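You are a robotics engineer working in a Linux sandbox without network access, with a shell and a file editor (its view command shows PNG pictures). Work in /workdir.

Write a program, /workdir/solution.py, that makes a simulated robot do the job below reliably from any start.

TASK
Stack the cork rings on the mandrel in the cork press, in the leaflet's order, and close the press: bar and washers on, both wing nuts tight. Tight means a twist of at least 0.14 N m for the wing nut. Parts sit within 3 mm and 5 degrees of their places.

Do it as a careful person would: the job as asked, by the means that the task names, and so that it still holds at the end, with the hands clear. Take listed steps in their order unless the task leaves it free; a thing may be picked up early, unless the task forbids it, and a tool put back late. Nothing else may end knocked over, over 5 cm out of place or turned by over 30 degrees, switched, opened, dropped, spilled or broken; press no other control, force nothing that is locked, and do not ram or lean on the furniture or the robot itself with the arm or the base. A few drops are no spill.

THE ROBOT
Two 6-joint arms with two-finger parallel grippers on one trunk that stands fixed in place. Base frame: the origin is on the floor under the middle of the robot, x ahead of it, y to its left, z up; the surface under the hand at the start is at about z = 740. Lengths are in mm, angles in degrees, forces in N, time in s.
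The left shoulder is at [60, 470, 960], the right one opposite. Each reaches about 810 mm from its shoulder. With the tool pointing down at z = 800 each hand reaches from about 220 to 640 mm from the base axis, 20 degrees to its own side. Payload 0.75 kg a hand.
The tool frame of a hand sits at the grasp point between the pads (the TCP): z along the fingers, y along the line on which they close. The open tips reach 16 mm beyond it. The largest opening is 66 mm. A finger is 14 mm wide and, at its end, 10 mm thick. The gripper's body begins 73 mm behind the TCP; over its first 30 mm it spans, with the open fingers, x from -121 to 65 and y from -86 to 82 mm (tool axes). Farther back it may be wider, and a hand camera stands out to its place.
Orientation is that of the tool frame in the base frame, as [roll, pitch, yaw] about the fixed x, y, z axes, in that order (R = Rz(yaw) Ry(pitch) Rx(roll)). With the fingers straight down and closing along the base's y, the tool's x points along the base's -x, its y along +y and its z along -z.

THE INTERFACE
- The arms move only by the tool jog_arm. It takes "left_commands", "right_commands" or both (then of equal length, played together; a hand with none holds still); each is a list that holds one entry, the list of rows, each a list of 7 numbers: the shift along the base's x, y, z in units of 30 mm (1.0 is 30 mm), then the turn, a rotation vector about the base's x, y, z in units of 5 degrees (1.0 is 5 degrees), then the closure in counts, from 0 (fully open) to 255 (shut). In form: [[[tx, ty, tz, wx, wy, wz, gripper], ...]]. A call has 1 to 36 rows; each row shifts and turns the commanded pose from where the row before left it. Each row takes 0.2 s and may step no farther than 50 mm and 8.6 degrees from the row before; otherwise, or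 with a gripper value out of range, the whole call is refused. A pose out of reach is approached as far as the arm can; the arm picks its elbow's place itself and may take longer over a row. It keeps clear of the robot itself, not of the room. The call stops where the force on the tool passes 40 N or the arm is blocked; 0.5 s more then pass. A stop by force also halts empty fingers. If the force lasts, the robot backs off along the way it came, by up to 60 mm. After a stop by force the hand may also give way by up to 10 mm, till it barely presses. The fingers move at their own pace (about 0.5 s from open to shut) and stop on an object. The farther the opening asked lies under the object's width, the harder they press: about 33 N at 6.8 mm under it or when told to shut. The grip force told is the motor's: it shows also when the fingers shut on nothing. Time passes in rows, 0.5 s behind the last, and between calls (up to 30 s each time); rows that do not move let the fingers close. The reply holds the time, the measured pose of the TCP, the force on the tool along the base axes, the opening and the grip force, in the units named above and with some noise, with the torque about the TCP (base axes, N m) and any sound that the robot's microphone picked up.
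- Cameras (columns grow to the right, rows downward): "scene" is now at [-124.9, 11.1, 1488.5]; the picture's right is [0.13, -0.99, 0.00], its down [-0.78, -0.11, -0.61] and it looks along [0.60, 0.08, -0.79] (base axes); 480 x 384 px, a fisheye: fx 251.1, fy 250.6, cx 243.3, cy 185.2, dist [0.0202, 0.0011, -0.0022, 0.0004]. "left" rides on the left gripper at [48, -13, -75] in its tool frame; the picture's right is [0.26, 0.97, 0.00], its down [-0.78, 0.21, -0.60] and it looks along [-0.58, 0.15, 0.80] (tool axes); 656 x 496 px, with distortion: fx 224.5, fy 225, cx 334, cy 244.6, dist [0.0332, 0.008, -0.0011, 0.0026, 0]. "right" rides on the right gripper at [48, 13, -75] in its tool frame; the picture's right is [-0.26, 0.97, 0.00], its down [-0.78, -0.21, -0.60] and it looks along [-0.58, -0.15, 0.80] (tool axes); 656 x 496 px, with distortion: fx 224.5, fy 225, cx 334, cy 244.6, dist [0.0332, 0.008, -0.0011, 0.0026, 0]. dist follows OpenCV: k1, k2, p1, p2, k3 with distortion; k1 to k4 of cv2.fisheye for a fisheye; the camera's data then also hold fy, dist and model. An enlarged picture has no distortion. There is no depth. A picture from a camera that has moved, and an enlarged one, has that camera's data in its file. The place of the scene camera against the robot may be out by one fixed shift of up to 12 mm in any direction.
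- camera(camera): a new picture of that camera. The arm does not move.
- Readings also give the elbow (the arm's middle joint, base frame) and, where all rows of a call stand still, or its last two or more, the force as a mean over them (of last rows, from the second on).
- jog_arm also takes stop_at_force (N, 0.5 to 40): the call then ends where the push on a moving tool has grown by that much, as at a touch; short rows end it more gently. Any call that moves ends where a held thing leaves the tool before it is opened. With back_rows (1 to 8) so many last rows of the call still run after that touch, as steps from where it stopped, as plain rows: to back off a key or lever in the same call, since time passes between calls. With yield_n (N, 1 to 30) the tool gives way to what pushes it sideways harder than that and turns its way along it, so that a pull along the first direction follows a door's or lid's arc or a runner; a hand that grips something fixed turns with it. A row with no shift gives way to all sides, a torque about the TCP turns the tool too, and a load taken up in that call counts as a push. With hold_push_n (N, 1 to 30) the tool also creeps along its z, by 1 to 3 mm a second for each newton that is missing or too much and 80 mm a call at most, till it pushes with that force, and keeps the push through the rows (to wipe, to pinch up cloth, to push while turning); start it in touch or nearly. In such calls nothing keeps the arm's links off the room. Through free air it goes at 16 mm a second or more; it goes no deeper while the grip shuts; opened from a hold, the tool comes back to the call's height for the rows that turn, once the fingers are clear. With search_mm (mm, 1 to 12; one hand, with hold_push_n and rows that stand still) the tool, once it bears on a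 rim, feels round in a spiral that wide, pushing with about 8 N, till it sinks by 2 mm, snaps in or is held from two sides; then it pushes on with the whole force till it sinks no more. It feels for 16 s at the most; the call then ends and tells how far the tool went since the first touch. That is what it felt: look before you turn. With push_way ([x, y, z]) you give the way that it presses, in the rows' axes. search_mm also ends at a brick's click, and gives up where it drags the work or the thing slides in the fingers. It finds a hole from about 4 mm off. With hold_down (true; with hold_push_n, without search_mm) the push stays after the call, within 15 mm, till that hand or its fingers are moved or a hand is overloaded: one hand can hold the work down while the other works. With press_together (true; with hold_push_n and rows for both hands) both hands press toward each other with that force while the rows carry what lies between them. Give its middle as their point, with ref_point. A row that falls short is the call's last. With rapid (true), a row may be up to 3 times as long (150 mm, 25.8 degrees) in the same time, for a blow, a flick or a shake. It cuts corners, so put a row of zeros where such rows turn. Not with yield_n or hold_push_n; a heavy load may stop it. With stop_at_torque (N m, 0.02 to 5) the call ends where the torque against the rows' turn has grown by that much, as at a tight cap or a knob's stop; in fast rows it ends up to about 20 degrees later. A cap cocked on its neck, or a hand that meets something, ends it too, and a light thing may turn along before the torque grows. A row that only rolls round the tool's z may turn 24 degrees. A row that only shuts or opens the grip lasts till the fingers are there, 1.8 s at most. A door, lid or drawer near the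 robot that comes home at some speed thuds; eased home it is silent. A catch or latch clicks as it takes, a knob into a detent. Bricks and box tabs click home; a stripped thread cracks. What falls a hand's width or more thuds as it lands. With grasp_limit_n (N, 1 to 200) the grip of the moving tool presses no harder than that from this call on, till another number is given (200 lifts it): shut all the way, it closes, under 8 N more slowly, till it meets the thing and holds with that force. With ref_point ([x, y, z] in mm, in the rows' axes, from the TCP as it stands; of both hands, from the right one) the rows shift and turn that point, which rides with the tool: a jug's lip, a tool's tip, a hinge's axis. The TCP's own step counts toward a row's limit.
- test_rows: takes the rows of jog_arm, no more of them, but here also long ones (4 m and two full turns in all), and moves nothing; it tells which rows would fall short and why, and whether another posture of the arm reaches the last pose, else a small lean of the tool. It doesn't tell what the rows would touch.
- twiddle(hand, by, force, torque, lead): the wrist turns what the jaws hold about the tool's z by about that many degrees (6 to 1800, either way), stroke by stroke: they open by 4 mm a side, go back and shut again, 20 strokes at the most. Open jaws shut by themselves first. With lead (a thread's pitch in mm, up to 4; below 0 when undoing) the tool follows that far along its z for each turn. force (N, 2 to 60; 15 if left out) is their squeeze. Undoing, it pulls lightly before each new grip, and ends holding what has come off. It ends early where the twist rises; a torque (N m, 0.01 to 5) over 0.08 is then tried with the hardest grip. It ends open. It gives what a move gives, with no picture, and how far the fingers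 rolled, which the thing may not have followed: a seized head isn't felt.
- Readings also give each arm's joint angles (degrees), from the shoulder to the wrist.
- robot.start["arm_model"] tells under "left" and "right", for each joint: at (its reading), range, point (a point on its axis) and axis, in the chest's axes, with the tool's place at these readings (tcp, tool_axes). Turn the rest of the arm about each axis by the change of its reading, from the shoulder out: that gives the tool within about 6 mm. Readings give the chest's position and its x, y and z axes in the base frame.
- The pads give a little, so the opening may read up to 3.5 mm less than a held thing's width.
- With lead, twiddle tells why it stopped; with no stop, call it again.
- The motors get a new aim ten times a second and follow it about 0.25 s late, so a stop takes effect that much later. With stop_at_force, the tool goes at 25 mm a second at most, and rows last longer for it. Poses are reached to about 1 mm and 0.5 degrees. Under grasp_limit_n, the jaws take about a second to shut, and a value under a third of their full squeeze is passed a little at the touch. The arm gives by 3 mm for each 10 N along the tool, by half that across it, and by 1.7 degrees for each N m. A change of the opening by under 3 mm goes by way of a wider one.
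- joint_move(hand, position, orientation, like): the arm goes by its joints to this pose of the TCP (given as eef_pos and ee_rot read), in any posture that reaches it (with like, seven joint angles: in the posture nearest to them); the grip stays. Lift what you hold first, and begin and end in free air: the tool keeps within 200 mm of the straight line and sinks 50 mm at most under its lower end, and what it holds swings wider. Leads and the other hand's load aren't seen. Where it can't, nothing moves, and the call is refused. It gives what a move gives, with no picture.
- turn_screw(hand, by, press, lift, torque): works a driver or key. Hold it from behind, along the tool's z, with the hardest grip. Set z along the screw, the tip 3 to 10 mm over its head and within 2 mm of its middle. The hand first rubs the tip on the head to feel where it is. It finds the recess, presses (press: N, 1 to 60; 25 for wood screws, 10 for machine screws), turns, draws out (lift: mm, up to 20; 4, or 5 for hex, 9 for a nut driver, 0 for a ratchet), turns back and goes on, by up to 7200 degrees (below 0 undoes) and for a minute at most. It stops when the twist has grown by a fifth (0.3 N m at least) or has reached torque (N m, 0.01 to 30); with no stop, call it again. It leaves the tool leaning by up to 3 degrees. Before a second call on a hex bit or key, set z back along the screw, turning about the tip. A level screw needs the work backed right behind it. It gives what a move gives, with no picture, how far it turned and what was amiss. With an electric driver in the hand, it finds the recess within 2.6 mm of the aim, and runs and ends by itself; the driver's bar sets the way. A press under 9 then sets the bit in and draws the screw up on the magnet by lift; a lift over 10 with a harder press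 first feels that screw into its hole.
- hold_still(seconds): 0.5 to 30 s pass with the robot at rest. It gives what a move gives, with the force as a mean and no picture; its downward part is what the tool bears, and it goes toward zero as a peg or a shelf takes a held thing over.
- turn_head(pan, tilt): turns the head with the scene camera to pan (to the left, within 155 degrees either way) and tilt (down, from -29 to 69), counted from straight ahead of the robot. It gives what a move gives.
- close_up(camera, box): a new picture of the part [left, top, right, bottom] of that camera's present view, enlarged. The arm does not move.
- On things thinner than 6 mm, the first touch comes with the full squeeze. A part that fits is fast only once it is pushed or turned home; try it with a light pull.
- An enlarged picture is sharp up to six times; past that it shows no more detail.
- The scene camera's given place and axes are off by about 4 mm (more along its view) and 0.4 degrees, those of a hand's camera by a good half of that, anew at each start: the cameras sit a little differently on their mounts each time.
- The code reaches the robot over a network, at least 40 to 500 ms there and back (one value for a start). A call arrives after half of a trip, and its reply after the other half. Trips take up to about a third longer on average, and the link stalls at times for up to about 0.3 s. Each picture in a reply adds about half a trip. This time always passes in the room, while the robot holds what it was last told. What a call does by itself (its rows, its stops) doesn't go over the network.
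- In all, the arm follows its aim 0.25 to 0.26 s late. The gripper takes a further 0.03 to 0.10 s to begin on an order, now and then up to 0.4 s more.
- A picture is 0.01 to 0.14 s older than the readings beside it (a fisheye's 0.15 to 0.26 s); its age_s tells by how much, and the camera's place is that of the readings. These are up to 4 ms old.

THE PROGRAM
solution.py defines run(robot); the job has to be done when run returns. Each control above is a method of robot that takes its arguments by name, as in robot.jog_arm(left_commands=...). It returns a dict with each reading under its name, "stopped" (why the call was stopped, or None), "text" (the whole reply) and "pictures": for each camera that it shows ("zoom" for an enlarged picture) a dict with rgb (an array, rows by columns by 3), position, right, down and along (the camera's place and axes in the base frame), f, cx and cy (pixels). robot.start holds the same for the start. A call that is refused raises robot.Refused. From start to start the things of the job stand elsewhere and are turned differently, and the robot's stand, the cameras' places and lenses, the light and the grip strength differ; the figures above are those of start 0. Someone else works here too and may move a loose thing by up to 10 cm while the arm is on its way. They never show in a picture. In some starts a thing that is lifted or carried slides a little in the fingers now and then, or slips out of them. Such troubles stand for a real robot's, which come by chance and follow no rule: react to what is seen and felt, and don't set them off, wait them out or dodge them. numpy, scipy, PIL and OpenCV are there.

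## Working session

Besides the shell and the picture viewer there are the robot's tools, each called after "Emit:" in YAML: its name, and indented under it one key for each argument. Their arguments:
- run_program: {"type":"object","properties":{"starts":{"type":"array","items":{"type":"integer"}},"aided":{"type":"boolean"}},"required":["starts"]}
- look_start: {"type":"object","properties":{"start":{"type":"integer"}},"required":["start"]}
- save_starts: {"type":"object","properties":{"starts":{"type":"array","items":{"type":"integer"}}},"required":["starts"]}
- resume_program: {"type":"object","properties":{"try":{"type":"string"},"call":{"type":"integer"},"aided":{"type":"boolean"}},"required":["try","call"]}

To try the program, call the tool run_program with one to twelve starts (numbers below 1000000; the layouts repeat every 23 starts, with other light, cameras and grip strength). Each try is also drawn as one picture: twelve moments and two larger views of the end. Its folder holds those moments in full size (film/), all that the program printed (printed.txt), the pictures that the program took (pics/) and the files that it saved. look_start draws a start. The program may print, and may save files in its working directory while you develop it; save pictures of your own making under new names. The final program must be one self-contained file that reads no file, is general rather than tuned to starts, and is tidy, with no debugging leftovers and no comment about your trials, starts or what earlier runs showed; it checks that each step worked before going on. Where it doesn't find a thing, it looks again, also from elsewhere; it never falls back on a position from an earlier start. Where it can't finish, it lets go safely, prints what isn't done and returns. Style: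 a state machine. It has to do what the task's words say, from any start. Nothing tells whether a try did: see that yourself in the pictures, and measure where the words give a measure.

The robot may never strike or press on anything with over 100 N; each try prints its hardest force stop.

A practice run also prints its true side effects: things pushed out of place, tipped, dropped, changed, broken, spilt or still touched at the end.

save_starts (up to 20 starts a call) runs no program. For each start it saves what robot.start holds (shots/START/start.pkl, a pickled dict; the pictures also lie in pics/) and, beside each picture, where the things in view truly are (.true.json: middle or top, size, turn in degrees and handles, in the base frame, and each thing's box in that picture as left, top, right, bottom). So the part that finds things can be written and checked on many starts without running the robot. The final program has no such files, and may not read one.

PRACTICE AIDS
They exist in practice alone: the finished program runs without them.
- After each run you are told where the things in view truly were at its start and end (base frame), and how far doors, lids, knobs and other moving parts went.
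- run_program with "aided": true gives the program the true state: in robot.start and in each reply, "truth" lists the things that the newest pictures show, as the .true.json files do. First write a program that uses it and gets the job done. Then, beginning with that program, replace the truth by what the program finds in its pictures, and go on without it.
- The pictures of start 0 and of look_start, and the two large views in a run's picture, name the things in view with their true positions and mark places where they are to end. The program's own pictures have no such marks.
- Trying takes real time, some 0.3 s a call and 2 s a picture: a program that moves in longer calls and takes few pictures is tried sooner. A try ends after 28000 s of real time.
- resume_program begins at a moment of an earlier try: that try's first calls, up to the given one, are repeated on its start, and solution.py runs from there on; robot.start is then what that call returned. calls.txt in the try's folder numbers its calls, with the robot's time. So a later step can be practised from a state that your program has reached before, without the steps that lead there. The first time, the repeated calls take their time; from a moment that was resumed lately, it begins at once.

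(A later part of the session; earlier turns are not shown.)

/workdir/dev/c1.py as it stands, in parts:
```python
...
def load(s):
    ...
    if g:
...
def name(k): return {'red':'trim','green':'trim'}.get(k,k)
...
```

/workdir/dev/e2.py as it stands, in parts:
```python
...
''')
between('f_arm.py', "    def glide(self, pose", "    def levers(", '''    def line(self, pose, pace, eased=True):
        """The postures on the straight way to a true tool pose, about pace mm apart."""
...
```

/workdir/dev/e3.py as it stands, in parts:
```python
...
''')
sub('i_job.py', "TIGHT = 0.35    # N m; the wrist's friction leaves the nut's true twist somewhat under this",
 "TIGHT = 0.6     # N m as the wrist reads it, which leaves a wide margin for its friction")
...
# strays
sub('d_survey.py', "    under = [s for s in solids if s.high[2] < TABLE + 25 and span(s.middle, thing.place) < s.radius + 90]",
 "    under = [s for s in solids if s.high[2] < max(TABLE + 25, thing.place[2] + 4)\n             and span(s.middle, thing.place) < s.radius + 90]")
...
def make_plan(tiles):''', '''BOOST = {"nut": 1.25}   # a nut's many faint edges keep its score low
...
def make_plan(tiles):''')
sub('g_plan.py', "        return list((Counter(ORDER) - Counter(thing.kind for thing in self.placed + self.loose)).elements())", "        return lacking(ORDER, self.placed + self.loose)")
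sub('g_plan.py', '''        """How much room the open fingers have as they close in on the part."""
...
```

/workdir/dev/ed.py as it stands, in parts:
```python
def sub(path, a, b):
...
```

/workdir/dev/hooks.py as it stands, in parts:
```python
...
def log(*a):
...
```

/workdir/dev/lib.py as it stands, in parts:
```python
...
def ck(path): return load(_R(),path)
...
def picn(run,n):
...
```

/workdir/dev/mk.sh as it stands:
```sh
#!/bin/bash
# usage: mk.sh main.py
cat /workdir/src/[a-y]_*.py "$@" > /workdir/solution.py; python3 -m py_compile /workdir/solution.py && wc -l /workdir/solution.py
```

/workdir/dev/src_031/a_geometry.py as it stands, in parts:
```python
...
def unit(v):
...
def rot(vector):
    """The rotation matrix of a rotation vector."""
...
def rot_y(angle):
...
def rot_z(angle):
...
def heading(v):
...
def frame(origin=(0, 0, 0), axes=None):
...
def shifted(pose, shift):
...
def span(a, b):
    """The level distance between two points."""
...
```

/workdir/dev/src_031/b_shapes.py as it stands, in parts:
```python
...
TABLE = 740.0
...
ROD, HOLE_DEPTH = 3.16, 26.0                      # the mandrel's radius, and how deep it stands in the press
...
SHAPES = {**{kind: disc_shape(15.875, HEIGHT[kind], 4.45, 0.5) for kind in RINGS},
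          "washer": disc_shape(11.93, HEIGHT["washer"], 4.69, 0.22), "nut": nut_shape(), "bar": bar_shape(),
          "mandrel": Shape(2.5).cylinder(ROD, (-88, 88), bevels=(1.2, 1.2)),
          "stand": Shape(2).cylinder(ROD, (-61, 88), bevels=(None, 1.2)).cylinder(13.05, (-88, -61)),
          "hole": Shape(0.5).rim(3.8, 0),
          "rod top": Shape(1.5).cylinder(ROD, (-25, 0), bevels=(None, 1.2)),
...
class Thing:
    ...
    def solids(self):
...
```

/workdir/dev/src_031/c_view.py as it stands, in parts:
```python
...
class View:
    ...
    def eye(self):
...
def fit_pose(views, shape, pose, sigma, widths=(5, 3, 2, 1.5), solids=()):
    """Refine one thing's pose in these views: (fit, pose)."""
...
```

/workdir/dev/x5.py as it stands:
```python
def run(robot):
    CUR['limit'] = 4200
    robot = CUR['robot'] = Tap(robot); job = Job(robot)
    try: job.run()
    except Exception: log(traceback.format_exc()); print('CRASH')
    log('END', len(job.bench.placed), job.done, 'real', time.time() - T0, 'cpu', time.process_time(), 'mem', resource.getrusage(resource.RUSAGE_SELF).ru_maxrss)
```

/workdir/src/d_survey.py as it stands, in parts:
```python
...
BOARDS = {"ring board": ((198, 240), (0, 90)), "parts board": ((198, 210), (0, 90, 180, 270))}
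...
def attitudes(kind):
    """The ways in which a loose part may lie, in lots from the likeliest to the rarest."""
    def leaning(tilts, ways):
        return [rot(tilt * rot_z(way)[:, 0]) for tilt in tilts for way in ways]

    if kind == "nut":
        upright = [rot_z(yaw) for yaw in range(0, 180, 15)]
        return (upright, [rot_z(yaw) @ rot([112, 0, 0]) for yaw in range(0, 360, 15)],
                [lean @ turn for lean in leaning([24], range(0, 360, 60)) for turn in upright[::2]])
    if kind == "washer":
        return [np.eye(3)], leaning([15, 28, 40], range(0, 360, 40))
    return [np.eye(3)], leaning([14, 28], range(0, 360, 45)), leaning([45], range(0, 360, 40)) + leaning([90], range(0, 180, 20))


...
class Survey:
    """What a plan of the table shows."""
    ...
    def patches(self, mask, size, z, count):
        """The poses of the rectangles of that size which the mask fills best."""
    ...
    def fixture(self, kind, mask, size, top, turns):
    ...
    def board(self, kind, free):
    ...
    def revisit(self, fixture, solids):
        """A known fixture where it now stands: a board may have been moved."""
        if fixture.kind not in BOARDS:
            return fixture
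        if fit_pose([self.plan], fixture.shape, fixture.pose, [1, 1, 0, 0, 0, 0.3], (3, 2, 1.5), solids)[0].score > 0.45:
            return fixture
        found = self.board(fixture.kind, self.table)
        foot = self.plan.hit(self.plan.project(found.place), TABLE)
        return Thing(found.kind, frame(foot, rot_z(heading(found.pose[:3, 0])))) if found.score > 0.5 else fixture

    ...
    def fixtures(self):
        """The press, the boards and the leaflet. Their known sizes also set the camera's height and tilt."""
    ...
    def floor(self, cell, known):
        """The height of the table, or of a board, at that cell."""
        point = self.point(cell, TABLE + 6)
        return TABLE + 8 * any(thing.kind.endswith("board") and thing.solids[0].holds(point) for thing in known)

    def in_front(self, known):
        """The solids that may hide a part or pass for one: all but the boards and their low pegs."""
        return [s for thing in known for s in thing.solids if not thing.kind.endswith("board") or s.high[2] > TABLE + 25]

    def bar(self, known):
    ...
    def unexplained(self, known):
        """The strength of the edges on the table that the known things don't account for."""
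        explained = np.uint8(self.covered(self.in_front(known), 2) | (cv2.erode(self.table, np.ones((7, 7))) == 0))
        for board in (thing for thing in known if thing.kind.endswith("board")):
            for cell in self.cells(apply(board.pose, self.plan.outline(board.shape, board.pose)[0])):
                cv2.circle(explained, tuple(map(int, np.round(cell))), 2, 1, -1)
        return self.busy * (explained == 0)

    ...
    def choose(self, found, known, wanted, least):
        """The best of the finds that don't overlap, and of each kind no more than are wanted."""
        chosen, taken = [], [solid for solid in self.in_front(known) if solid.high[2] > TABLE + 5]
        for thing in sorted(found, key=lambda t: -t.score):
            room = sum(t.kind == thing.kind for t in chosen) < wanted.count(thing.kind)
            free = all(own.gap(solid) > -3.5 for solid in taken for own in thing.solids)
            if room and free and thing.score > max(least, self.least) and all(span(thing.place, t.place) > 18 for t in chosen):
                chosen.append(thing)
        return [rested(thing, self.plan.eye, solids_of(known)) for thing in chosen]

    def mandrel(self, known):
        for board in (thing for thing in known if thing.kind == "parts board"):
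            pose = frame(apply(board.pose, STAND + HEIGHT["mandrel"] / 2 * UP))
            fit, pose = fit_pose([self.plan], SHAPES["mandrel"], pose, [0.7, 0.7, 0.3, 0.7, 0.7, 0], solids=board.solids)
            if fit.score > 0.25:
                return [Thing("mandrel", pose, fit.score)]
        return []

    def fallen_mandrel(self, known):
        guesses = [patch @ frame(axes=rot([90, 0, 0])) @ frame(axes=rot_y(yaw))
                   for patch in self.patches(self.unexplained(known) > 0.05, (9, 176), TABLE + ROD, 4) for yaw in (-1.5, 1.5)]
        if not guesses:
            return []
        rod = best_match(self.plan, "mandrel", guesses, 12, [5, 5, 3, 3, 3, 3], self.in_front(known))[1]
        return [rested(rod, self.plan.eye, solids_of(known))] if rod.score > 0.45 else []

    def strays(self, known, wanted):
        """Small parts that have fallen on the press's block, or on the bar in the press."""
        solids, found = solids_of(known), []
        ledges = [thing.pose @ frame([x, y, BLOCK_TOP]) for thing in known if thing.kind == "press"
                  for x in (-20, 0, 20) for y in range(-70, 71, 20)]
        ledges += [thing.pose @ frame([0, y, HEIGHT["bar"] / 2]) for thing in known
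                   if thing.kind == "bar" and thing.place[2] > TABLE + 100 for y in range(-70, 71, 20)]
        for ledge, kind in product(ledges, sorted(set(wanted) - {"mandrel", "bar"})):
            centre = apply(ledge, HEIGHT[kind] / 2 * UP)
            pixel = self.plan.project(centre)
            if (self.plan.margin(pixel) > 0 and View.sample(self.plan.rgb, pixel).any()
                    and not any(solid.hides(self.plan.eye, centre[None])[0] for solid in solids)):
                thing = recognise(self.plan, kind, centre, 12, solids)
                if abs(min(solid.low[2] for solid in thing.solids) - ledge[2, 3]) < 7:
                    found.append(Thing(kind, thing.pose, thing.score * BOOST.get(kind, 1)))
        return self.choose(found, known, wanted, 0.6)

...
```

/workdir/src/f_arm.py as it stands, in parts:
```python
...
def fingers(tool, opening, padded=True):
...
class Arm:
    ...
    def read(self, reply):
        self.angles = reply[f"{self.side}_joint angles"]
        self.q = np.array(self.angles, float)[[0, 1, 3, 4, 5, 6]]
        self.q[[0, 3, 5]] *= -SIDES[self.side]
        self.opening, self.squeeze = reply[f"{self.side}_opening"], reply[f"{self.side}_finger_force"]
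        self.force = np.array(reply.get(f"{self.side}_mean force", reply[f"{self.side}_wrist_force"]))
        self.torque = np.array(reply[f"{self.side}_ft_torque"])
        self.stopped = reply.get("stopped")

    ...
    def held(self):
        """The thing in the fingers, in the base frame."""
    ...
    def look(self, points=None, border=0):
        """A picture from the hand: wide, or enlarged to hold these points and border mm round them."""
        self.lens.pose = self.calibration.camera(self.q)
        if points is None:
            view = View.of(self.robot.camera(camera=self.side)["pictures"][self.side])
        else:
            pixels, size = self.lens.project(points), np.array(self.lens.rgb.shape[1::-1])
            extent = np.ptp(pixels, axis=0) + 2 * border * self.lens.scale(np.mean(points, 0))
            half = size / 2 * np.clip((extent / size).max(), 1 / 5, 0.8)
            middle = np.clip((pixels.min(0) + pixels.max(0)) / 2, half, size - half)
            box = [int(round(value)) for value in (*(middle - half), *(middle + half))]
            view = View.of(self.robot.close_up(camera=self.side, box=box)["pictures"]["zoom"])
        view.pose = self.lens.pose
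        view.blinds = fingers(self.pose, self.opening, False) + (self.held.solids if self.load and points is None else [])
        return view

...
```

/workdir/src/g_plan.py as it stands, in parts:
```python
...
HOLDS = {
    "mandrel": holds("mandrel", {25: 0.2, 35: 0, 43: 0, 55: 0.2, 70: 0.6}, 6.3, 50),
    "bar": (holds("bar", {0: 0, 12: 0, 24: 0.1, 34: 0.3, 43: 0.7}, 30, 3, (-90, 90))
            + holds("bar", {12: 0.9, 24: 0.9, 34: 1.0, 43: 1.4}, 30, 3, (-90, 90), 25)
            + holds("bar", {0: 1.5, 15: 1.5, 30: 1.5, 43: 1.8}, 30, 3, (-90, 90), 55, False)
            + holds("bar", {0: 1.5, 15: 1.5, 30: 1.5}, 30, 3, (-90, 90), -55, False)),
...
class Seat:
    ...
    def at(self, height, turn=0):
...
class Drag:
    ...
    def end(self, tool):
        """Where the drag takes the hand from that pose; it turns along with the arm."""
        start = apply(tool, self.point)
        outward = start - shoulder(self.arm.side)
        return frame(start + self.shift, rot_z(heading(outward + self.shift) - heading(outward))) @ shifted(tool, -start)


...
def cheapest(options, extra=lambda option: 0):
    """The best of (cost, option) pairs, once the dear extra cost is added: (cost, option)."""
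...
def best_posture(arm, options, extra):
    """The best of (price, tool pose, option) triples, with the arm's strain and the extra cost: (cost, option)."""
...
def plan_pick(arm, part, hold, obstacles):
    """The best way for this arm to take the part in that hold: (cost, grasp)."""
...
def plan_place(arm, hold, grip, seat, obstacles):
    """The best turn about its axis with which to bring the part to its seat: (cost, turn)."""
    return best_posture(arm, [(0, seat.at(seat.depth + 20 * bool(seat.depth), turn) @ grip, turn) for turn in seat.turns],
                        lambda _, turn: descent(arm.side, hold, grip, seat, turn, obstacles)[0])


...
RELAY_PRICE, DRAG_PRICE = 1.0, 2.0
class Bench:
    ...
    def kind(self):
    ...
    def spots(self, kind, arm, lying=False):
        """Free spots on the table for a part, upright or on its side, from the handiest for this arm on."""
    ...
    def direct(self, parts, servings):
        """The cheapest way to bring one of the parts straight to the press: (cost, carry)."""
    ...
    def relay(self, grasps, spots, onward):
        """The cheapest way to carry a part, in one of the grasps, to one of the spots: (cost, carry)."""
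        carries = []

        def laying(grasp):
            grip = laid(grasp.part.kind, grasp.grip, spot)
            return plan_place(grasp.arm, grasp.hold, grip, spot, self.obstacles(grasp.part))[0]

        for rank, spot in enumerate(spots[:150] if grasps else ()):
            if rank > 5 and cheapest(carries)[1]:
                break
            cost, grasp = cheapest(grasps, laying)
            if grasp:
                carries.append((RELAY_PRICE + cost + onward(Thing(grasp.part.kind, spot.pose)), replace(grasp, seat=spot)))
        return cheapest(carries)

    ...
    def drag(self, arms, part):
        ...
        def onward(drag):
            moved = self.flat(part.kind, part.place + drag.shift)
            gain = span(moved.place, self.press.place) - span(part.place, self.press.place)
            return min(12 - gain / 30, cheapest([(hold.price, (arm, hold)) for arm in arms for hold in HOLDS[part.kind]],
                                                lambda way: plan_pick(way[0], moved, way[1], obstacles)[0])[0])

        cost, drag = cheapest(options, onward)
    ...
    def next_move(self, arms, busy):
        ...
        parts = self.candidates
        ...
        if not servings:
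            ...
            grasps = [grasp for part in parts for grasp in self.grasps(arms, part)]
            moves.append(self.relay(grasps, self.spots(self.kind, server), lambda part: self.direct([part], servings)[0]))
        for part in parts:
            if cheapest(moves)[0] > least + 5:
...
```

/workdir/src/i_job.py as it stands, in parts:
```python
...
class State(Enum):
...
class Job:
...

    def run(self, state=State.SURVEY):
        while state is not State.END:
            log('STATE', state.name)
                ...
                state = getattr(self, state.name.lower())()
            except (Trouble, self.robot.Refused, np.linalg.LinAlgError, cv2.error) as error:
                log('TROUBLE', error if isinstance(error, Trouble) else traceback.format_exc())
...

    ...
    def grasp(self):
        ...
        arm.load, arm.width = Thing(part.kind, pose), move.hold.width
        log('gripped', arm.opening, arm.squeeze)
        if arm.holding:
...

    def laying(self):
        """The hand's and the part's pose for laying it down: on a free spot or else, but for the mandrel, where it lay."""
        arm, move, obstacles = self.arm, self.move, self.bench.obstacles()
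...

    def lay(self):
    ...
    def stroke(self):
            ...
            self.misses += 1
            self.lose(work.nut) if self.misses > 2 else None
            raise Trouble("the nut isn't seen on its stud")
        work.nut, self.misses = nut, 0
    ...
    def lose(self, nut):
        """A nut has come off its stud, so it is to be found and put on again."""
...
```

```bash
cd /workdir/dev; cat > fin.py <<'E'
"""Build the final file from src/ (debug lines stripped) and lint it."""
import glob, re, ast, sys, collections
text=''.join(open(f).read() for f in sorted(glob.glob('/workdir/src/[a-y]_*.py')))
lines=[l for l in text.split('\n') if not re.match(r'\s*(log|shot|save|record)\(',l)]
text='\n'.join(lines).rstrip()+'\n\n\ndef run(robot):\n    Job(robot).run()\n'
out=sys.argv[1] if len(sys.argv)>1 else '/tmp/final.py'
open(out,'w').write(text)
tree=ast.parse(text)
loads=collections.Counter()
for n in ast.walk(tree):
    if isinstance(n,ast.Name) and isinstance(n.ctx,ast.Load): loads[n.id]+=1
    if isinstance(n,ast.Attribute) and isinstance(n.ctx,ast.Load): loads[n.attr]+=1
for n in ast.walk(tree):
    if isinstance(n,(ast.FunctionDef,ast.ClassDef)) and not loads[n.name] and not n.name.startswith('__') and not loads[n.name.upper()] and n.name!='run': print('unused def',n.name)
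    if isinstance(n,ast.Attribute) and isinstance(n.ctx,ast.Store) and not loads[n.attr]: print('unused attr',n.attr,n.lineno)
    if isinstance(n,(ast.Import,ast.ImportFrom)):
        for a in n.names:
            if not loads[a.asname or a.name]: print('unused import',a.name)
    if isinstance(n,ast.FunctionDef):
        st={m.id for m in ast.walk(n) if isinstance(m,ast.Name) and isinstance(m.ctx,ast.Store)}|{a.arg for a in n.args.args}
        ld={m.id for m in ast.walk(n) if isinstance(m,ast.Name) and isinstance(m.ctx,ast.Load)}
        for v in st-ld-{'_','self','cls'}: print('unused var',v,'in',n.name)
for n in tree.body:
    if isinstance(n,ast.Assign):
        for m in ast.walk(n):
            if isinstance(m,ast.Name) and isinstance(m.ctx,ast.Store) and not loads[m.id]: print('unused global',m.id)
import builtins
defined=set(dir(builtins))|{m.id for m in ast.walk(tree) if isinstance(m,ast.Name) and isinstance(m.ctx,ast.Store)}|{m.name for m in ast.walk(tree) if isinstance(m,(ast.FunctionDef,ast.ClassDef,ast.ExceptHandler))}|{m.arg for m in ast.walk(tree) if isinstance(m,ast.arg)}|{a.asname or a.name for m in ast.walk(tree) if isinstance(m,(ast.Import,ast.ImportFrom)) for a in m.names}
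for m in ast.walk(tree):
    if isinstance(m,ast.Name) and m.id not in defined: print('undefined',m.id,m.lineno)
for k,l in enumerate(text.split('\n'),1):
    if len(l)>120: print('long',k,len(l),l.strip()[:60])
print(len(text.split('\n')),'lines')
E
python3 fin.py; cat /tmp/h5.out | tail -n +6
```

```text
unused var higher in grip
unused var part in levels
unused attr squeeze 1224
long 609 129 return [np.eye(3)], leaning([14, 28], range(0, 360, 45)), le
long 757 121 if fit_pose([self.plan], fixture.shape, fixture.pose, [1, 1,
long 810 121 return [s for thing in known for s in thing.solids if not th
long 881 127 if room and free and thing.score > max(least, self.least) an
long 888 121 fit, pose = fit_pose([self.plan], SHAPES["mandrel"], pose, [
long 895 126 for patch in self.patches(self.unexplained(known) > 0.05, (9
long 1459 122 view.blinds = fingers(self.pose, self.opening, False) + (sel
long 1610 121 return frame(start + self.shift, rot_z(heading(outward + sel
long 1702 122 return best_posture(arm, [(0, seat.at(seat.depth + 20 * bool
long 1929 123 carries.append((RELAY_PRICE + cost + onward(Thing(grasp.part
long 1965 121 return min(12 - gain / 30, cheapest([(hold.price, (arm, hold
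long 1981 122 moves.append(self.relay(grasps, self.spots(self.kind, server
long 2471 123 """The hand's and the part's pose for laying it down: on a f
2702 lines
```

```bash
cd /workdir/runs; for d in 031_start23 031_start26 031_start39 031_start35 031_start42; do echo $d; grep " mouth " $d/log.txt | sed -E 's/.*\[ *([-0-9.]+) +([-0-9.]+) +([-0-9.]+) *\]/(\1,\2)/' | tr '\n' ' '; echo; done; ls; cat /tmp/h5.out | tail -n +6
```

```text
031_start23
(0.36,-0.09) (-1.54,-2.5) (0.21,-0.16) (0.5,1.48) (-1.02,3.76) (-0.52,4.06) (-0.08,0.76) (0.46,0.12) (0.69,-0.48) (-0.21,0.16) (-0.84,-1.32) (0.06,-0.99) (0.25,0.82) (-1.06,-0.54) (-0.1,0.32) (-2.01,-0.82) (-2.09,-1.41) 
031_start26
(0.84,-0.11) (1.96,0.5) (0.3,4.37) (-3.84,-0.76) (4.85,3.69) (-0.29,-0.02) (-1.01,0.9) (0.05,-0.95) (1.66,3.54) (0.53,-0.15) (-2.63,3.71) (-0.17,-1.) (0.62,0.23) (-1.04,-0.58) (-0.17,-0.72) (0.09,0.02) (0.62,-0.21) 
031_start39
(-0.19,-0.19) (2.08,0.82) (0.98,0.28) (6.19,4.96) (6.16,4.4) (0.58,0.29) (-3.31,4.71) (0.21,0.85) (0.13,-0.85) (2.1,1.39) (0.47,-0.16) (0.53,-0.8) (0.32,-0.01) (-3.65,0.26) (-0.4,-1.39) (-1.08,1.04) (0.18,-1.09) (0.6,-0.85) (0.04,0.14) (-0.93,1.08) (0.04,0.12) (0.15,-0.2) 
031_start35
(0.18,-0.4) (1.92,-0.11) (1.54,0.24) (0.8,0.05) (-2.59,3.52) (-0.9,2.58) (3.47,-2.6) (0.24,0.13) (-1.27,0.82) (-3.36,0.15) (-0.64,-0.87) (-0.2,0.09) (0.59,-0.28) (-0.22,-0.12) 
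031_start42
(0.25,-0.22) (0.8,0.11) (1.05,-0.28) (-0.2,2.67) (2.92,-3.1) (0.83,-0.63) (1.13,0.2) (2.83,1.4) (-0.43,0.46) (-0.12,0.89) (-2.33,0.14) (-0.3,0.45) (-1.58,1.77) (-0.3,0.12) (-0.31,-0.03) 
002_start1
004_start0
005_start0
005_start1
005_start10
005_start11
005_start2
005_start3
005_start4
005_start5
005_start6
005_start7
005_start8
005_start9
006_start0
007_start1
007_start18
007_start4
008_start1
009_start4
010_start11
010_start4
010_start9
011_start12
011_start13
011_start14
011_start15
012_start16
012_start17
012_start18
012_start19
012_start20
012_start21
012_start22
013_start1
014_start1
015_start1
016_start1
017_start1
018_start1
019_start1
020_start1
021_start1
022_start1
023_start1
024_start1
025_start1
026_start1
027_start1
028_start1
028_start10
028_start2
028_start3
029_start3
030_start23
030_start24
030_start26
030_start28
030_start33
030_start35
030_start39
030_start42
031_start23
031_start26
031_start35
031_start39
031_start42
032_start1
032_start2
```

```bash
cd /workdir/dev; cat > t1.py <<'E'
from ed import *
sub('d_survey.py','''    return [np.eye(3)], leaning([14, 28], range(0, 360, 45)), leaning([45], range(0, 360, 40)) + leaning([90], range(0, 180, 20))
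''','''    return ([np.eye(3)], leaning([14, 28], range(0, 360, 45)),
            leaning([45], range(0, 360, 40)) + leaning([90], range(0, 180, 20)))
''')
sub('d_survey.py','''        if fit_pose([self.plan], fixture.shape, fixture.pose, [1, 1, 0, 0, 0, 0.3], (3, 2, 1.5), solids)[0].score > 0.45:
''','''        fit, _ = fit_pose([self.plan], fixture.shape, fixture.pose, [1, 1, 0, 0, 0, 0.3], (3, 2, 1.5), solids)
        if fit.score > 0.45:
''')
sub('d_survey.py','''        return [s for thing in known for s in thing.solids if not thing.kind.endswith("board") or s.high[2] > TABLE + 25]
''','''        return [s for thing in known for s in thing.solids if thing.kind not in BOARDS or s.high[2] > TABLE + 25]
''')
sub('d_survey.py','''any(thing.kind.endswith("board") and thing.solids[0]''','''any(thing.kind in BOARDS and thing.solids[0]''')
sub('d_survey.py','''(thing for thing in known if thing.kind.endswith("board"))''','''(thing for thing in known if thing.kind in BOARDS)''')
sub('d_survey.py','''            if room and free and thing.score > max(least, self.least) and all(span(thing.place, t.place) > 18 for t in chosen):
''','''            apart = all(span(thing.place, t.place) > 18 for t in chosen)
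            if room and free and apart and thing.score > max(least, self.least):
''')
sub('d_survey.py','''            fit, pose = fit_pose([self.plan], SHAPES["mandrel"], pose, [0.7, 0.7, 0.3, 0.7, 0.7, 0], solids=board.solids)
''','''            sigma = [0.7, 0.7, 0.3, 0.7, 0.7, 0]
            fit, pose = fit_pose([self.plan], SHAPES["mandrel"], pose, sigma, solids=board.solids)
''')
sub('d_survey.py','''        guesses = [patch @ frame(axes=rot([90, 0, 0])) @ frame(axes=rot_y(yaw))
                   for patch in self.patches(self.unexplained(known) > 0.05, (9, 176), TABLE + ROD, 4) for yaw in (-1.5, 1.5)]
''','''        patches = self.patches(self.unexplained(known) > 0.05, (9, 176), TABLE + ROD, 4)
        guesses = [patch @ frame(axes=rot([90, 0, 0]) @ rot_y(yaw)) for patch in patches for yaw in (-1.5, 1.5)]
''')
sub('f_arm.py','''        view.blinds = fingers(self.pose, self.opening, False) + (self.held.solids if self.load and points is None else [])
''','''        view.blinds = fingers(self.pose, self.opening, False)
        if self.load and points is None:
            view.blinds += self.held.solids
''')
sub('f_arm.py','''        self.opening, self.squeeze = reply[f"{self.side}_opening"], reply[f"{self.side}_finger_force"]
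''','''        self.opening = reply[f"{self.side}_opening"]
''')
sub('i_job.py',"log('gripped', arm.opening, arm.squeeze)","log('gripped', arm.opening)")
sub('g_plan.py','''        return frame(start + self.shift, rot_z(heading(outward + self.shift) - heading(outward))) @ shifted(tool, -start)
''','''        turn = heading(outward + self.shift) - heading(outward)
        return frame(start + self.shift, rot_z(turn)) @ shifted(tool, -start)
''')
sub('g_plan.py','''    return best_posture(arm, [(0, seat.at(seat.depth + 20 * bool(seat.depth), turn) @ grip, turn) for turn in seat.turns],
''','''    above = seat.depth + 20 * bool(seat.depth)
    return best_posture(arm, [(0, seat.at(above, turn) @ grip, turn) for turn in seat.turns],
''')
sub('g_plan.py','''                carries.append((RELAY_PRICE + cost + onward(Thing(grasp.part.kind, spot.pose)), replace(grasp, seat=spot)))
''','''                cost += RELAY_PRICE + onward(Thing(grasp.part.kind, spot.pose))
                carries.append((cost, replace(grasp, seat=spot)))
''')
sub('g_plan.py','''            return min(12 - gain / 30, cheapest([(hold.price, (arm, hold)) for arm in arms for hold in HOLDS[part.kind]],
                                                lambda way: plan_pick(way[0], moved, way[1], obstacles)[0])[0])
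''','''            ways = [(hold.price, (arm, hold)) for arm in arms for hold in HOLDS[part.kind]]
            return min(12 - gain / 30, cheapest(ways, lambda way: plan_pick(way[0], moved, way[1], obstacles)[0])[0])
''')
sub('g_plan.py','''            moves.append(self.relay(grasps, self.spots(self.kind, server), lambda part: self.direct([part], servings)[0]))
''','''            spots = self.spots(self.kind, server)
            moves.append(self.relay(grasps, spots, lambda part: self.direct([part], servings)[0]))
''')
sub('i_job.py','''"""The hand's and the part's pose for laying it down: on a free spot or else, but for the mandrel, where it lay."""''','''"""The hand's and the part's pose for laying it down: on a free spot or, failing that, where it lay."""''')
sub('i_job.py','''            self.lose(work.nut) if self.misses > 2 else None
''','''            if self.misses > 2:
                self.lose(work.nut)
''')
sub('i_job.py','''    def run(self, state=State.SURVEY):
        while''','''    def run(self):
        state = State.SURVEY
        while''')
sub('i_job.py','np.linalg.LinAlgError, cv2.error','ValueError, cv2.error')
E
python3 t1.py; python3 fin.py; python3 -c "import numpy as np; print(np.__version__, issubclass(np.linalg.LinAlgError, ValueError))"; sleep 420; cat /tmp/h5.out | tail -n +6
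```

```text
unused var higher in grip
unused var part in levels
2714 lines
2.3.5 True
5 [477. -79.]  ma:r43 re:l25(3.7)>R pl:l15>R pl:l25>R pl:l15>R pl:l49(4.8) ba:r12 wa:r10 wa:NOPART nu:r10 nu:DRAGr[-61. -35.](6.8) nu:r20 123s
6 [ 436. -129.]  ma:r43 pl:l15>R bu:l15>R ba:r12 wa:r0 wa:r10 nu:r0 nu:NOPART 74s
7 [380. -35.]  ma:r43 ba:r12 wa:l10 wa:r0 nu:r40(4.7) nu:NOPART 88s
8 [423.  71.]  ma:r43 ba:r34a25 wa:r20 wa:NOPART nu:r20 nu:r10(3.4)>R nu:l10 71s
9 [482.  26.]  ma:r43 pl:DRAGl[-21.  77.](6.7) ba:r0(3.3)>R ba:l34 wa:r20 wa:NOPART nu:r20 nu:r40(4.8) 55s
10 [423. -30.]  ma:r43 ba:r24 wa:r10 wa:r20 nu:r10 nu:r20 48s
11 [473. 219.]  ma:r25(3.8)>R ma:l43 ba:l43a25(3.8) wa:l0 wa:l10 nu:l40(3.5) nu:r30*(3.9)>R nu:l0 80s
12 [477.  25.]  ma:r43 pl:l43(3.6) ba:r34a25 wa:r20 wa:r0(3.2)>R wa:l10 nu:r20 nu:l46*(6.8)>R nu:l20 48s
13 [ 430. -180.]  ma:r43 bu:l15(3.2)>R pl:l15>R pl:l43(3.3)>R re:r49(4.2) bu:l0>R ba:r0 wa:r0 wa:r10 nu:r0 nu:r0 84s
14 [423. -32.]  ma:r43 ba:r12 wa:r0 wa:r30 nu:r20 nu:r30 55s
15 [422. -30.]  ma:r43 ba:r34 wa:r10 wa:NOPART nu:r0 nu:r30(3.5) 52s
16 [431. -35.]  ma:r43 ba:r24a25 wa:r10 wa:DRAGr[  39. -145.](7.6) wa:r20 nu:r10 nu:r0*(10.1)>L nu:r-38*(8.4)>R nu:l49(4.5) 100s
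```

```bash
cd /workdir/runs; ls 031_start35/ck | tr '\n' ' '; grep -n "STATE SEARCH\|STATE SWEEP\|swept\|found" 031_start35/log.txt 031_start42/log.txt 031_start39/log.txt| cut -c1-200 | head -40; sleep 120; cat /tmp/h5.out | tail -n +18
```

```text
0047_CHOOSE.pkl 0078_CHOOSE.pkl 0115_CHOOSE.pkl 0151_CHOOSE.pkl 0163_CHOOSE.pkl 0180_CHOOSE.pkl 0207_CHOOSE.pkl 0234_CHOOSE.pkl 0262_CHOOSE.pkl 0289_CHOOSE.pkl 0320_CHOOSE.pkl 0352_CHOOSE.pkl 0385_CHOOSE.pkl 0418_CHOOSE.pkl 0448_CHOOSE.pkl 0474_CHOOSE.pkl 0501_CHOOSE.pkl 0527_CHOOSE.pkl 0542_CHOOSE.pkl 0598_FINISH.pkl 031_start35/log.txt:135:[168 328s] STATE SEARCH
031_start35/log.txt:136:[180 335s] found [('bar', 615.0, -192.0, 762.0, 1, 0.72), ('burl', 343.0, 323.0, 746.0, 0, 0.75), ('plain', 355.0, 142.0, 746.0, 0, 0.74), ('plain', 646.0, 211.0, 746.0, 1, 0.7
031_start42/log.txt:167:[196 384s] STATE SEARCH
031_start42/log.txt:168:[208 390s] found [('bar', 596.0, -236.0, 749.0, 2, 0.63), ('plain', 321.0, 194.0, 746.0, 0, 0.75), ('plain', 379.0, -54.0, 746.0, 0, 0.75), ('plain', 436.0, 378.0, 746.0, 1, 0.
031_start42/log.txt:574:[663 1288s] STATE SEARCH
031_start42/log.txt:575:[677 1300s] found [('nut', 341.0, -417.0, 745.0, 2, 0.7), ('nut', 625.0, -375.0, 744.0, 1, 0.63)] missing []
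031_start42/log.txt:580:[677 1300s] STATE SEARCH
031_start42/log.txt:581:[687 1300s] found [('nut', 341.0, -417.0, 744.0, 2, 0.7), ('nut', 625.0, -375.0, 744.0, 1, 0.62)] missing []
031_start42/log.txt:586:[687 1300s] STATE SEARCH
031_start42/log.txt:587:[697 1300s] found [('nut', 341.0, -417.0, 744.0, 2, 0.7), ('nut', 625.0, -375.0, 744.0, 1, 0.64)] missing []
031_start42/log.txt:592:[697 1300s] STATE SEARCH
031_start42/log.txt:593:[707 1300s] found [('nut', 341.0, -417.0, 745.0, 2, 0.7), ('nut', 626.0, -375.0, 744.0, 1, 0.63)] missing []
031_start42/log.txt:598:[707 1300s] STATE SEARCH
031_start42/log.txt:599:[717 1300s] found [('nut', 341.0, -417.0, 745.0, 2, 0.7), ('nut', 625.0, -375.0, 744.0, 1, 0.62)] missing []
031_start42/log.txt:604:[717 1300s] STATE SEARCH
031_start42/log.txt:605:[727 1300s] found [('nut', 341.0, -417.0, 744.0, 2, 0.69), ('nut', 625.0, -375.0, 744.0, 1, 0.63)] missing []
031_start42/log.txt:610:[727 1300s] STATE SEARCH
031_start42/log.txt:611:[737 1300s] found [('nut', 341.0, -417.0, 745.0, 2, 0.71), ('nut', 625.0, -375.0, 744.0, 1, 0.63)] missing []
031_start42/log.txt:616:[737 1300s] STATE SEARCH
031_start42/log.txt:617:[747 1300s] found [('nut', 341.0, -417.0, 744.0, 2, 0.7), ('nut', 625.0, -375.0, 744.0, 1, 0.62)] missing []
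031_start42/log.txt:622:[747 1300s] STATE SEARCH
031_start42/log.txt:623:[757 1300s] found [('nut', 341.0, -417.0, 745.0, 2, 0.7), ('nut', 625.0, -375.0, 744.0, 1, 0.61)] missing []
031_start42/log.txt:628:[757 1300s] STATE SEARCH
031_start42/log.txt:629:[767 1300s] found [('nut', 341.0, -417.0, 744.0, 2, 0.71), ('nut', 626.0, -375.0, 744.0, 1, 0.63)] missing []
031_start42/log.txt:634:[767 1300s] STATE SEARCH
031_start42/log.txt:635:[777 1300s] found [('nut', 341.0, -417.0, 744.0, 2, 0.71), ('nut', 626.0, -375.0, 744.0, 1, 0.63)] missing []
031_start42/log.txt:640:[777 1300s] STATE SEARCH
031_start42/log.txt:641:[787 1300s] found [('nut', 341.0, -417.0, 744.0, 2, 0.71), ('nut', 626.0, -375.0, 744.0, 1, 0.64)] missing []
031_start39/log.txt:254:[264 546s] STATE SEARCH
031_start39/log.txt:255:[277 555s] found [('bar', 389.0, -195.0, 759.0, 9, 0.73), ('burl', 301.0, 318.0, 746.0, 0, 0.77), ('plain', 288.0, 130.0, 746.0, 0, 0.76), ('plain', 292.0, 191.0, 746.0, 0, 0.7
031_start39/log.txt:514:[545 1073s] STATE SEARCH
031_start39/log.txt:515:[557 1082s] found [('bar', 401.0, -188.0, 756.0, 8, 0.82), ('washer', 302.0, -5.0, 741.0, 0, 0.81), ('nut', 503.0, -178.0, 749.0, 117, 0.68), ('nut', 575.0, -319.0, 745.0, 4, 0
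031_start39/log.txt:744:[806 1690s] STATE SEARCH
031_start39/log.txt:745:[818 1696s] found [('nut', 480.0, -134.0, 749.0, 115, 0.63)] missing []
031_start39/log.txt:762:[834 1752s] STATE SEARCH
031_start39/log.txt:763:[846 1758s] found [('nut', 512.0, -188.0, 747.0, 28, 0.53)] missing []
031_start39/log.txt:777:[853 1796s] STATE SEARCH
031_start39/log.txt:778:[865 1802s] found [('nut', 511.0, -188.0, 747.0, 30, 0.53)] missing []
17 [477. 127.]  ma:r35(3.6)>R ma:l55(4.2) ba:l24 wa:r10>R wa:l10 wa:r10(3.1)>R wa:l20 nu:l0 nu:r40 73s
18 [475.  23.]  ma:r43 ba:l24 wa:r20 wa:r10>R wa:l20 nu:r20 nu:r0(3.1)>R nu:l20 47s
```

```bash
cd /workdir/dev; export OMP_NUM_THREADS=1 OPENBLAS_NUM_THREADS=1; cat > t2.py <<'E'
from lib import *
run='031_start39'
for ckn,last in (('05[0-4]',557),('0[78]',846)):
    fs=sorted(glob.glob(f'/workdir/runs/{run}/ck/*.pkl')); f=[x for x in fs if int(x.split('/')[-1][:4])<last-10][-1]
    job=ck(f.split('runs/')[1]); b=job.bench
    plan=make_plan([picn(run,n) for n in range(last-9,last+1)]); plan.pose=job.vantage
    s=Survey(plan); t=time.process_time()
    r=s.strays(b.fixtures+b.placed,['washer','nut','plain'])
    print(len(b.placed),[(x.kind,x.place,x.score) for x in r],time.process_time()-t)
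E
python3 t2.py; tail -n +20 /tmp/h5.out
```

```text
Traceback (most recent call last):
  File "/workdir/dev/t2.py", line 6, in <module>
    plan=make_plan([picn(run,n) for n in range(last-9,last+1)]); plan.pose=job.vantage
                    ~~~~^^^^^^^
  File "/workdir/dev/lib.py", line 29, in picn
    f=_pics(run)[n]; j=json.load(open(f)); j['rgb']=np.ascontiguousarray(cv2.imread(f[:-4]+'png')[...,::-1]); return View.of(j)
      ~~~~~~~~~~^^^
KeyError: 548
```

```bash
cd /workdir/runs; sed -n '540,560p' 031_start39/calls.txt; ls 031_start39/pics | wc -l; ls 031_start39/pics | head -5;  ls 031_start39/pics | tail -3; grep -c "camera\|close_up" 031_start39/calls.txt
```

```text
540 1062.4 s jog_arm
541 1064.2 s jog_arm
542 1066.4 s jog_arm
543 1069.6 s jog_arm
544 1071.4 s jog_arm
545 1073.4 s jog_arm
546 1079.1 s jog_arm
547 1081.6 s jog_arm
548 1081.9 s close_up
549 1082.3 s close_up
550 1082.7 s close_up
551 1083.2 s close_up
552 1083.6 s close_up
553 1084.0 s close_up
554 1084.4 s close_up
555 1084.8 s close_up
556 1085.3 s close_up
557 1085.7 s close_up
558 1113.7 s jog_arm
559 1119.3 s jog_arm
560 1121.6 s jog_arm
0
290ls: cannot access '031_start39/pics': No such file or directory
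ls: cannot access '031_start39/pics': No such file or directory
ls: cannot access '031_start39/pics': No such file or directory
```

```bash
cd /workdir/runs; df -h . | tail -1; for d in 03*; do echo $d $(ls $d/pics 2>/dev/null | wc -l); done; ls 031_start39; cat ../dev/c1.py | head -30; tail -n +20 /tmp/h5.out
```

```text
/dev/vda        252G  2.1G   80G   3% /
030_start23 0
030_start24 0
030_start26 0
030_start28 0
030_start33 0
030_start35 0
030_start39 0
030_start42 0
031_start23 0
031_start26 0
031_start35 0
031_start39 0
031_start42 0
032_start1 130
032_start2 130
calls.txt
ck
film.png
leads.txt
log.txt
ov
printed.txt
solution.py
from lib import *
from multiprocessing import Pool
cv2.setNumThreads(1)
WANT=['mandrel','bar']+['burl']*3+['plain']*6+['red']*2+['green']+['washer']*2+['nut']*2
def load(s):
    g=glob.glob(f'/workdir/runs/*_start{s}/survey.pkl')
    if g:
        d=pickle.load(open(sorted(g)[-1],'rb')); return make_plan([View.of(p) for p in d['tiles']]),d['truth']
    d=pickle.load(open(f'/workdir/runs/005_start{s}/out.pkl','rb'))
    return make_plan([View.of(r['pictures']['zoom']) for r in d[2:11]]), d[1]['truth']
def name(k): return {'red':'trim','green':'trim'}.get(k,k)
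def one(s):
    t=time.process_time(); plan,truth=load(s); z0=plan.eye[2]; S=Survey(plan); F=S.fixtures(); t1=time.process_time()-t; P=S.parts(F,WANT); t=time.process_time()-t
    E=[]
    for th in P:
        c=[x for x in truth if name(th.kind) in x['name'] and span(x['centre'],th.place)<30]
        if c: x=min(c,key=lambda x:span(x['centre'],th.place)); E.append((th,np.r_[th.place+(5.2*th.pose[:3,2] if th.kind=='nut' else 0)-x['centre'],th.tilt-x['tilt']]))
        else: E.append((th,None))
    G=[(th,e) for th,e in E if e is not None]; m=np.median([e for _,e in G],0); w=np.median([-(e-m)[0]/(th.place[1]-50) for th,e in G if abs(th.place[1]-50)>150])
    for th,e in G: e[0]+=w*(th.place[1]-50); e[1]-=w*(th.place[0]-480)
    m=np.median([e for _,e in G],0)
    txt=f'{s}: {t1:.0f}/{t:.0f}s dz{plan.eye[2]-z0:.1f} fix {np.round([f.score for f in F],2)} off {m[:3].round(1)} n={len(P)} '+' '.join(f'{k[0]}{min([p.score for p in P if p.kind==k],default=0):.2f}' for k in HEIGHT)
    for th,e in E:
        if e is None:
            if th.kind!='nut' or th.score<.5: txt+=f' | ?{th.kind} {th.place.round()} {th.score:.2f}'
        elif np.abs(e[:3]-m[:3]).max()>3.5 or abs(e[3])>6: txt+=f' | {th.kind} {(e-m).round()} {th.score:.2f}'
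    miss=list(WANT); [miss.remove(p.kind) for p in P]
    if miss: txt+=f' MISSING {miss} doubts {np.round(S.doubts[:3]).tolist()} '+str([(x['centre'],x['tilt']) for x in truth if not any(span(x['centre'],p.place)<20 for p in P)])
    im=overlay(plan,[np.concatenate([plan.outline(f.shape,f.pose)[1] for f in F[:3]]),np.concatenate([plan.outline(p.shape,p.pose)[1][::2] for p in P]),np.concatenate([plan.project(f.solids[0].corners) for f in F[3:]]+[np.zeros((1,2))])],(100,100,2500,1133),.7)
    cv2.imwrite(f'../pics/plan{s}.jpg',im[...,::-1]); pickle.dump([(x.kind,x.pose) for x in F+P],open(f'/tmp/world{s}.pkl','wb')); pickle.dump(S.outline,open(f'/tmp/outline{s}.pkl','wb'))
```

```bash
cd /workdir/dev; export OMP_NUM_THREADS=1 OPENBLAS_NUM_THREADS=1; cat > t2.py <<'E'
from lib import *
import c1
for s in (12,16):
    plan,truth=c1.load(s); S=c1.Survey(plan); F=S.fixtures(); t=time.process_time()
    r=S.strays(F,['washer','nut','plain'])
    print([(x.kind,x.place,x.score) for x in r],time.process_time()-t)
E
python3 t2.py; tail -n +20 /tmp/h5.out
```

```text
[('plain', array([485.43, -14.02, 785.41]), np.float64(0.670853528599375))] 96.965908926
[] 91.683348684
19 [480. -80.]  ma:r43 bu:l15(3.6)>R gr:l15>R pl:l15>R pl:DRAGr[ -0. -90.](6.8) ba:r24 wa:r10 wa:DRAGr[  39. -145.](8.4) wa:r20 nu:r0 nu:r20 122s
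20 [472. -81.]  ma:r43 bu:l15(3.3)>R ba:r0(3.6)>R ba:r12 wa:r10 wa:r20 nu:r10 nu:r20 62s
21 [476. -79.]  ma:r43 bu:l25(3.6)>R bu:l25(3.6)>R pl:l15>R gr:l15>R pl:l15>R pl:l43(3.7) pl:r49(4.4) bu:l15>R ba:r0>R ba:r24 wa:r30 wa:NOPART nu:r10 nu:r20 108s
22 [529. -31.]  ma:r43 bu:l49(3.5) bu:l49(3.6) bu:DRAGr[ 26. -97.](6.7) ba:r34a25(3.4) wa:r20 wa:r40(3.3) nu:r20 nu:r40(3.5) 60s
```

```bash
cd /workdir/dev; cat > t3.py <<'E'
from ed import *
sub('d_survey.py','''                if abs(min(solid.low[2] for solid in thing.solids) - ledge[2, 3]) < 7:
''','''                new = all(np.linalg.norm(np.cross(other.place - self.plan.eye, unit(thing.place - self.plan.eye))) > 10
                          for other in known if other.kind == kind)
                if new and abs(min(solid.low[2] for solid in thing.solids) - ledge[2, 3]) < 7:
''')
E
python3 t3.py; sed -i "s/CUR\['limit'\] = 4200/CUR['limit'] = 6000/" x5.py; cd ..; dev/mk.sh dev/hooks.py dev/x5.py
free -m
```

```text
2812 /workdir/solution.py
               total        used        free      shared  buff/cache   available
Mem:            3987         266        3775          13         139        3720
Swap:              0           0           0
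```

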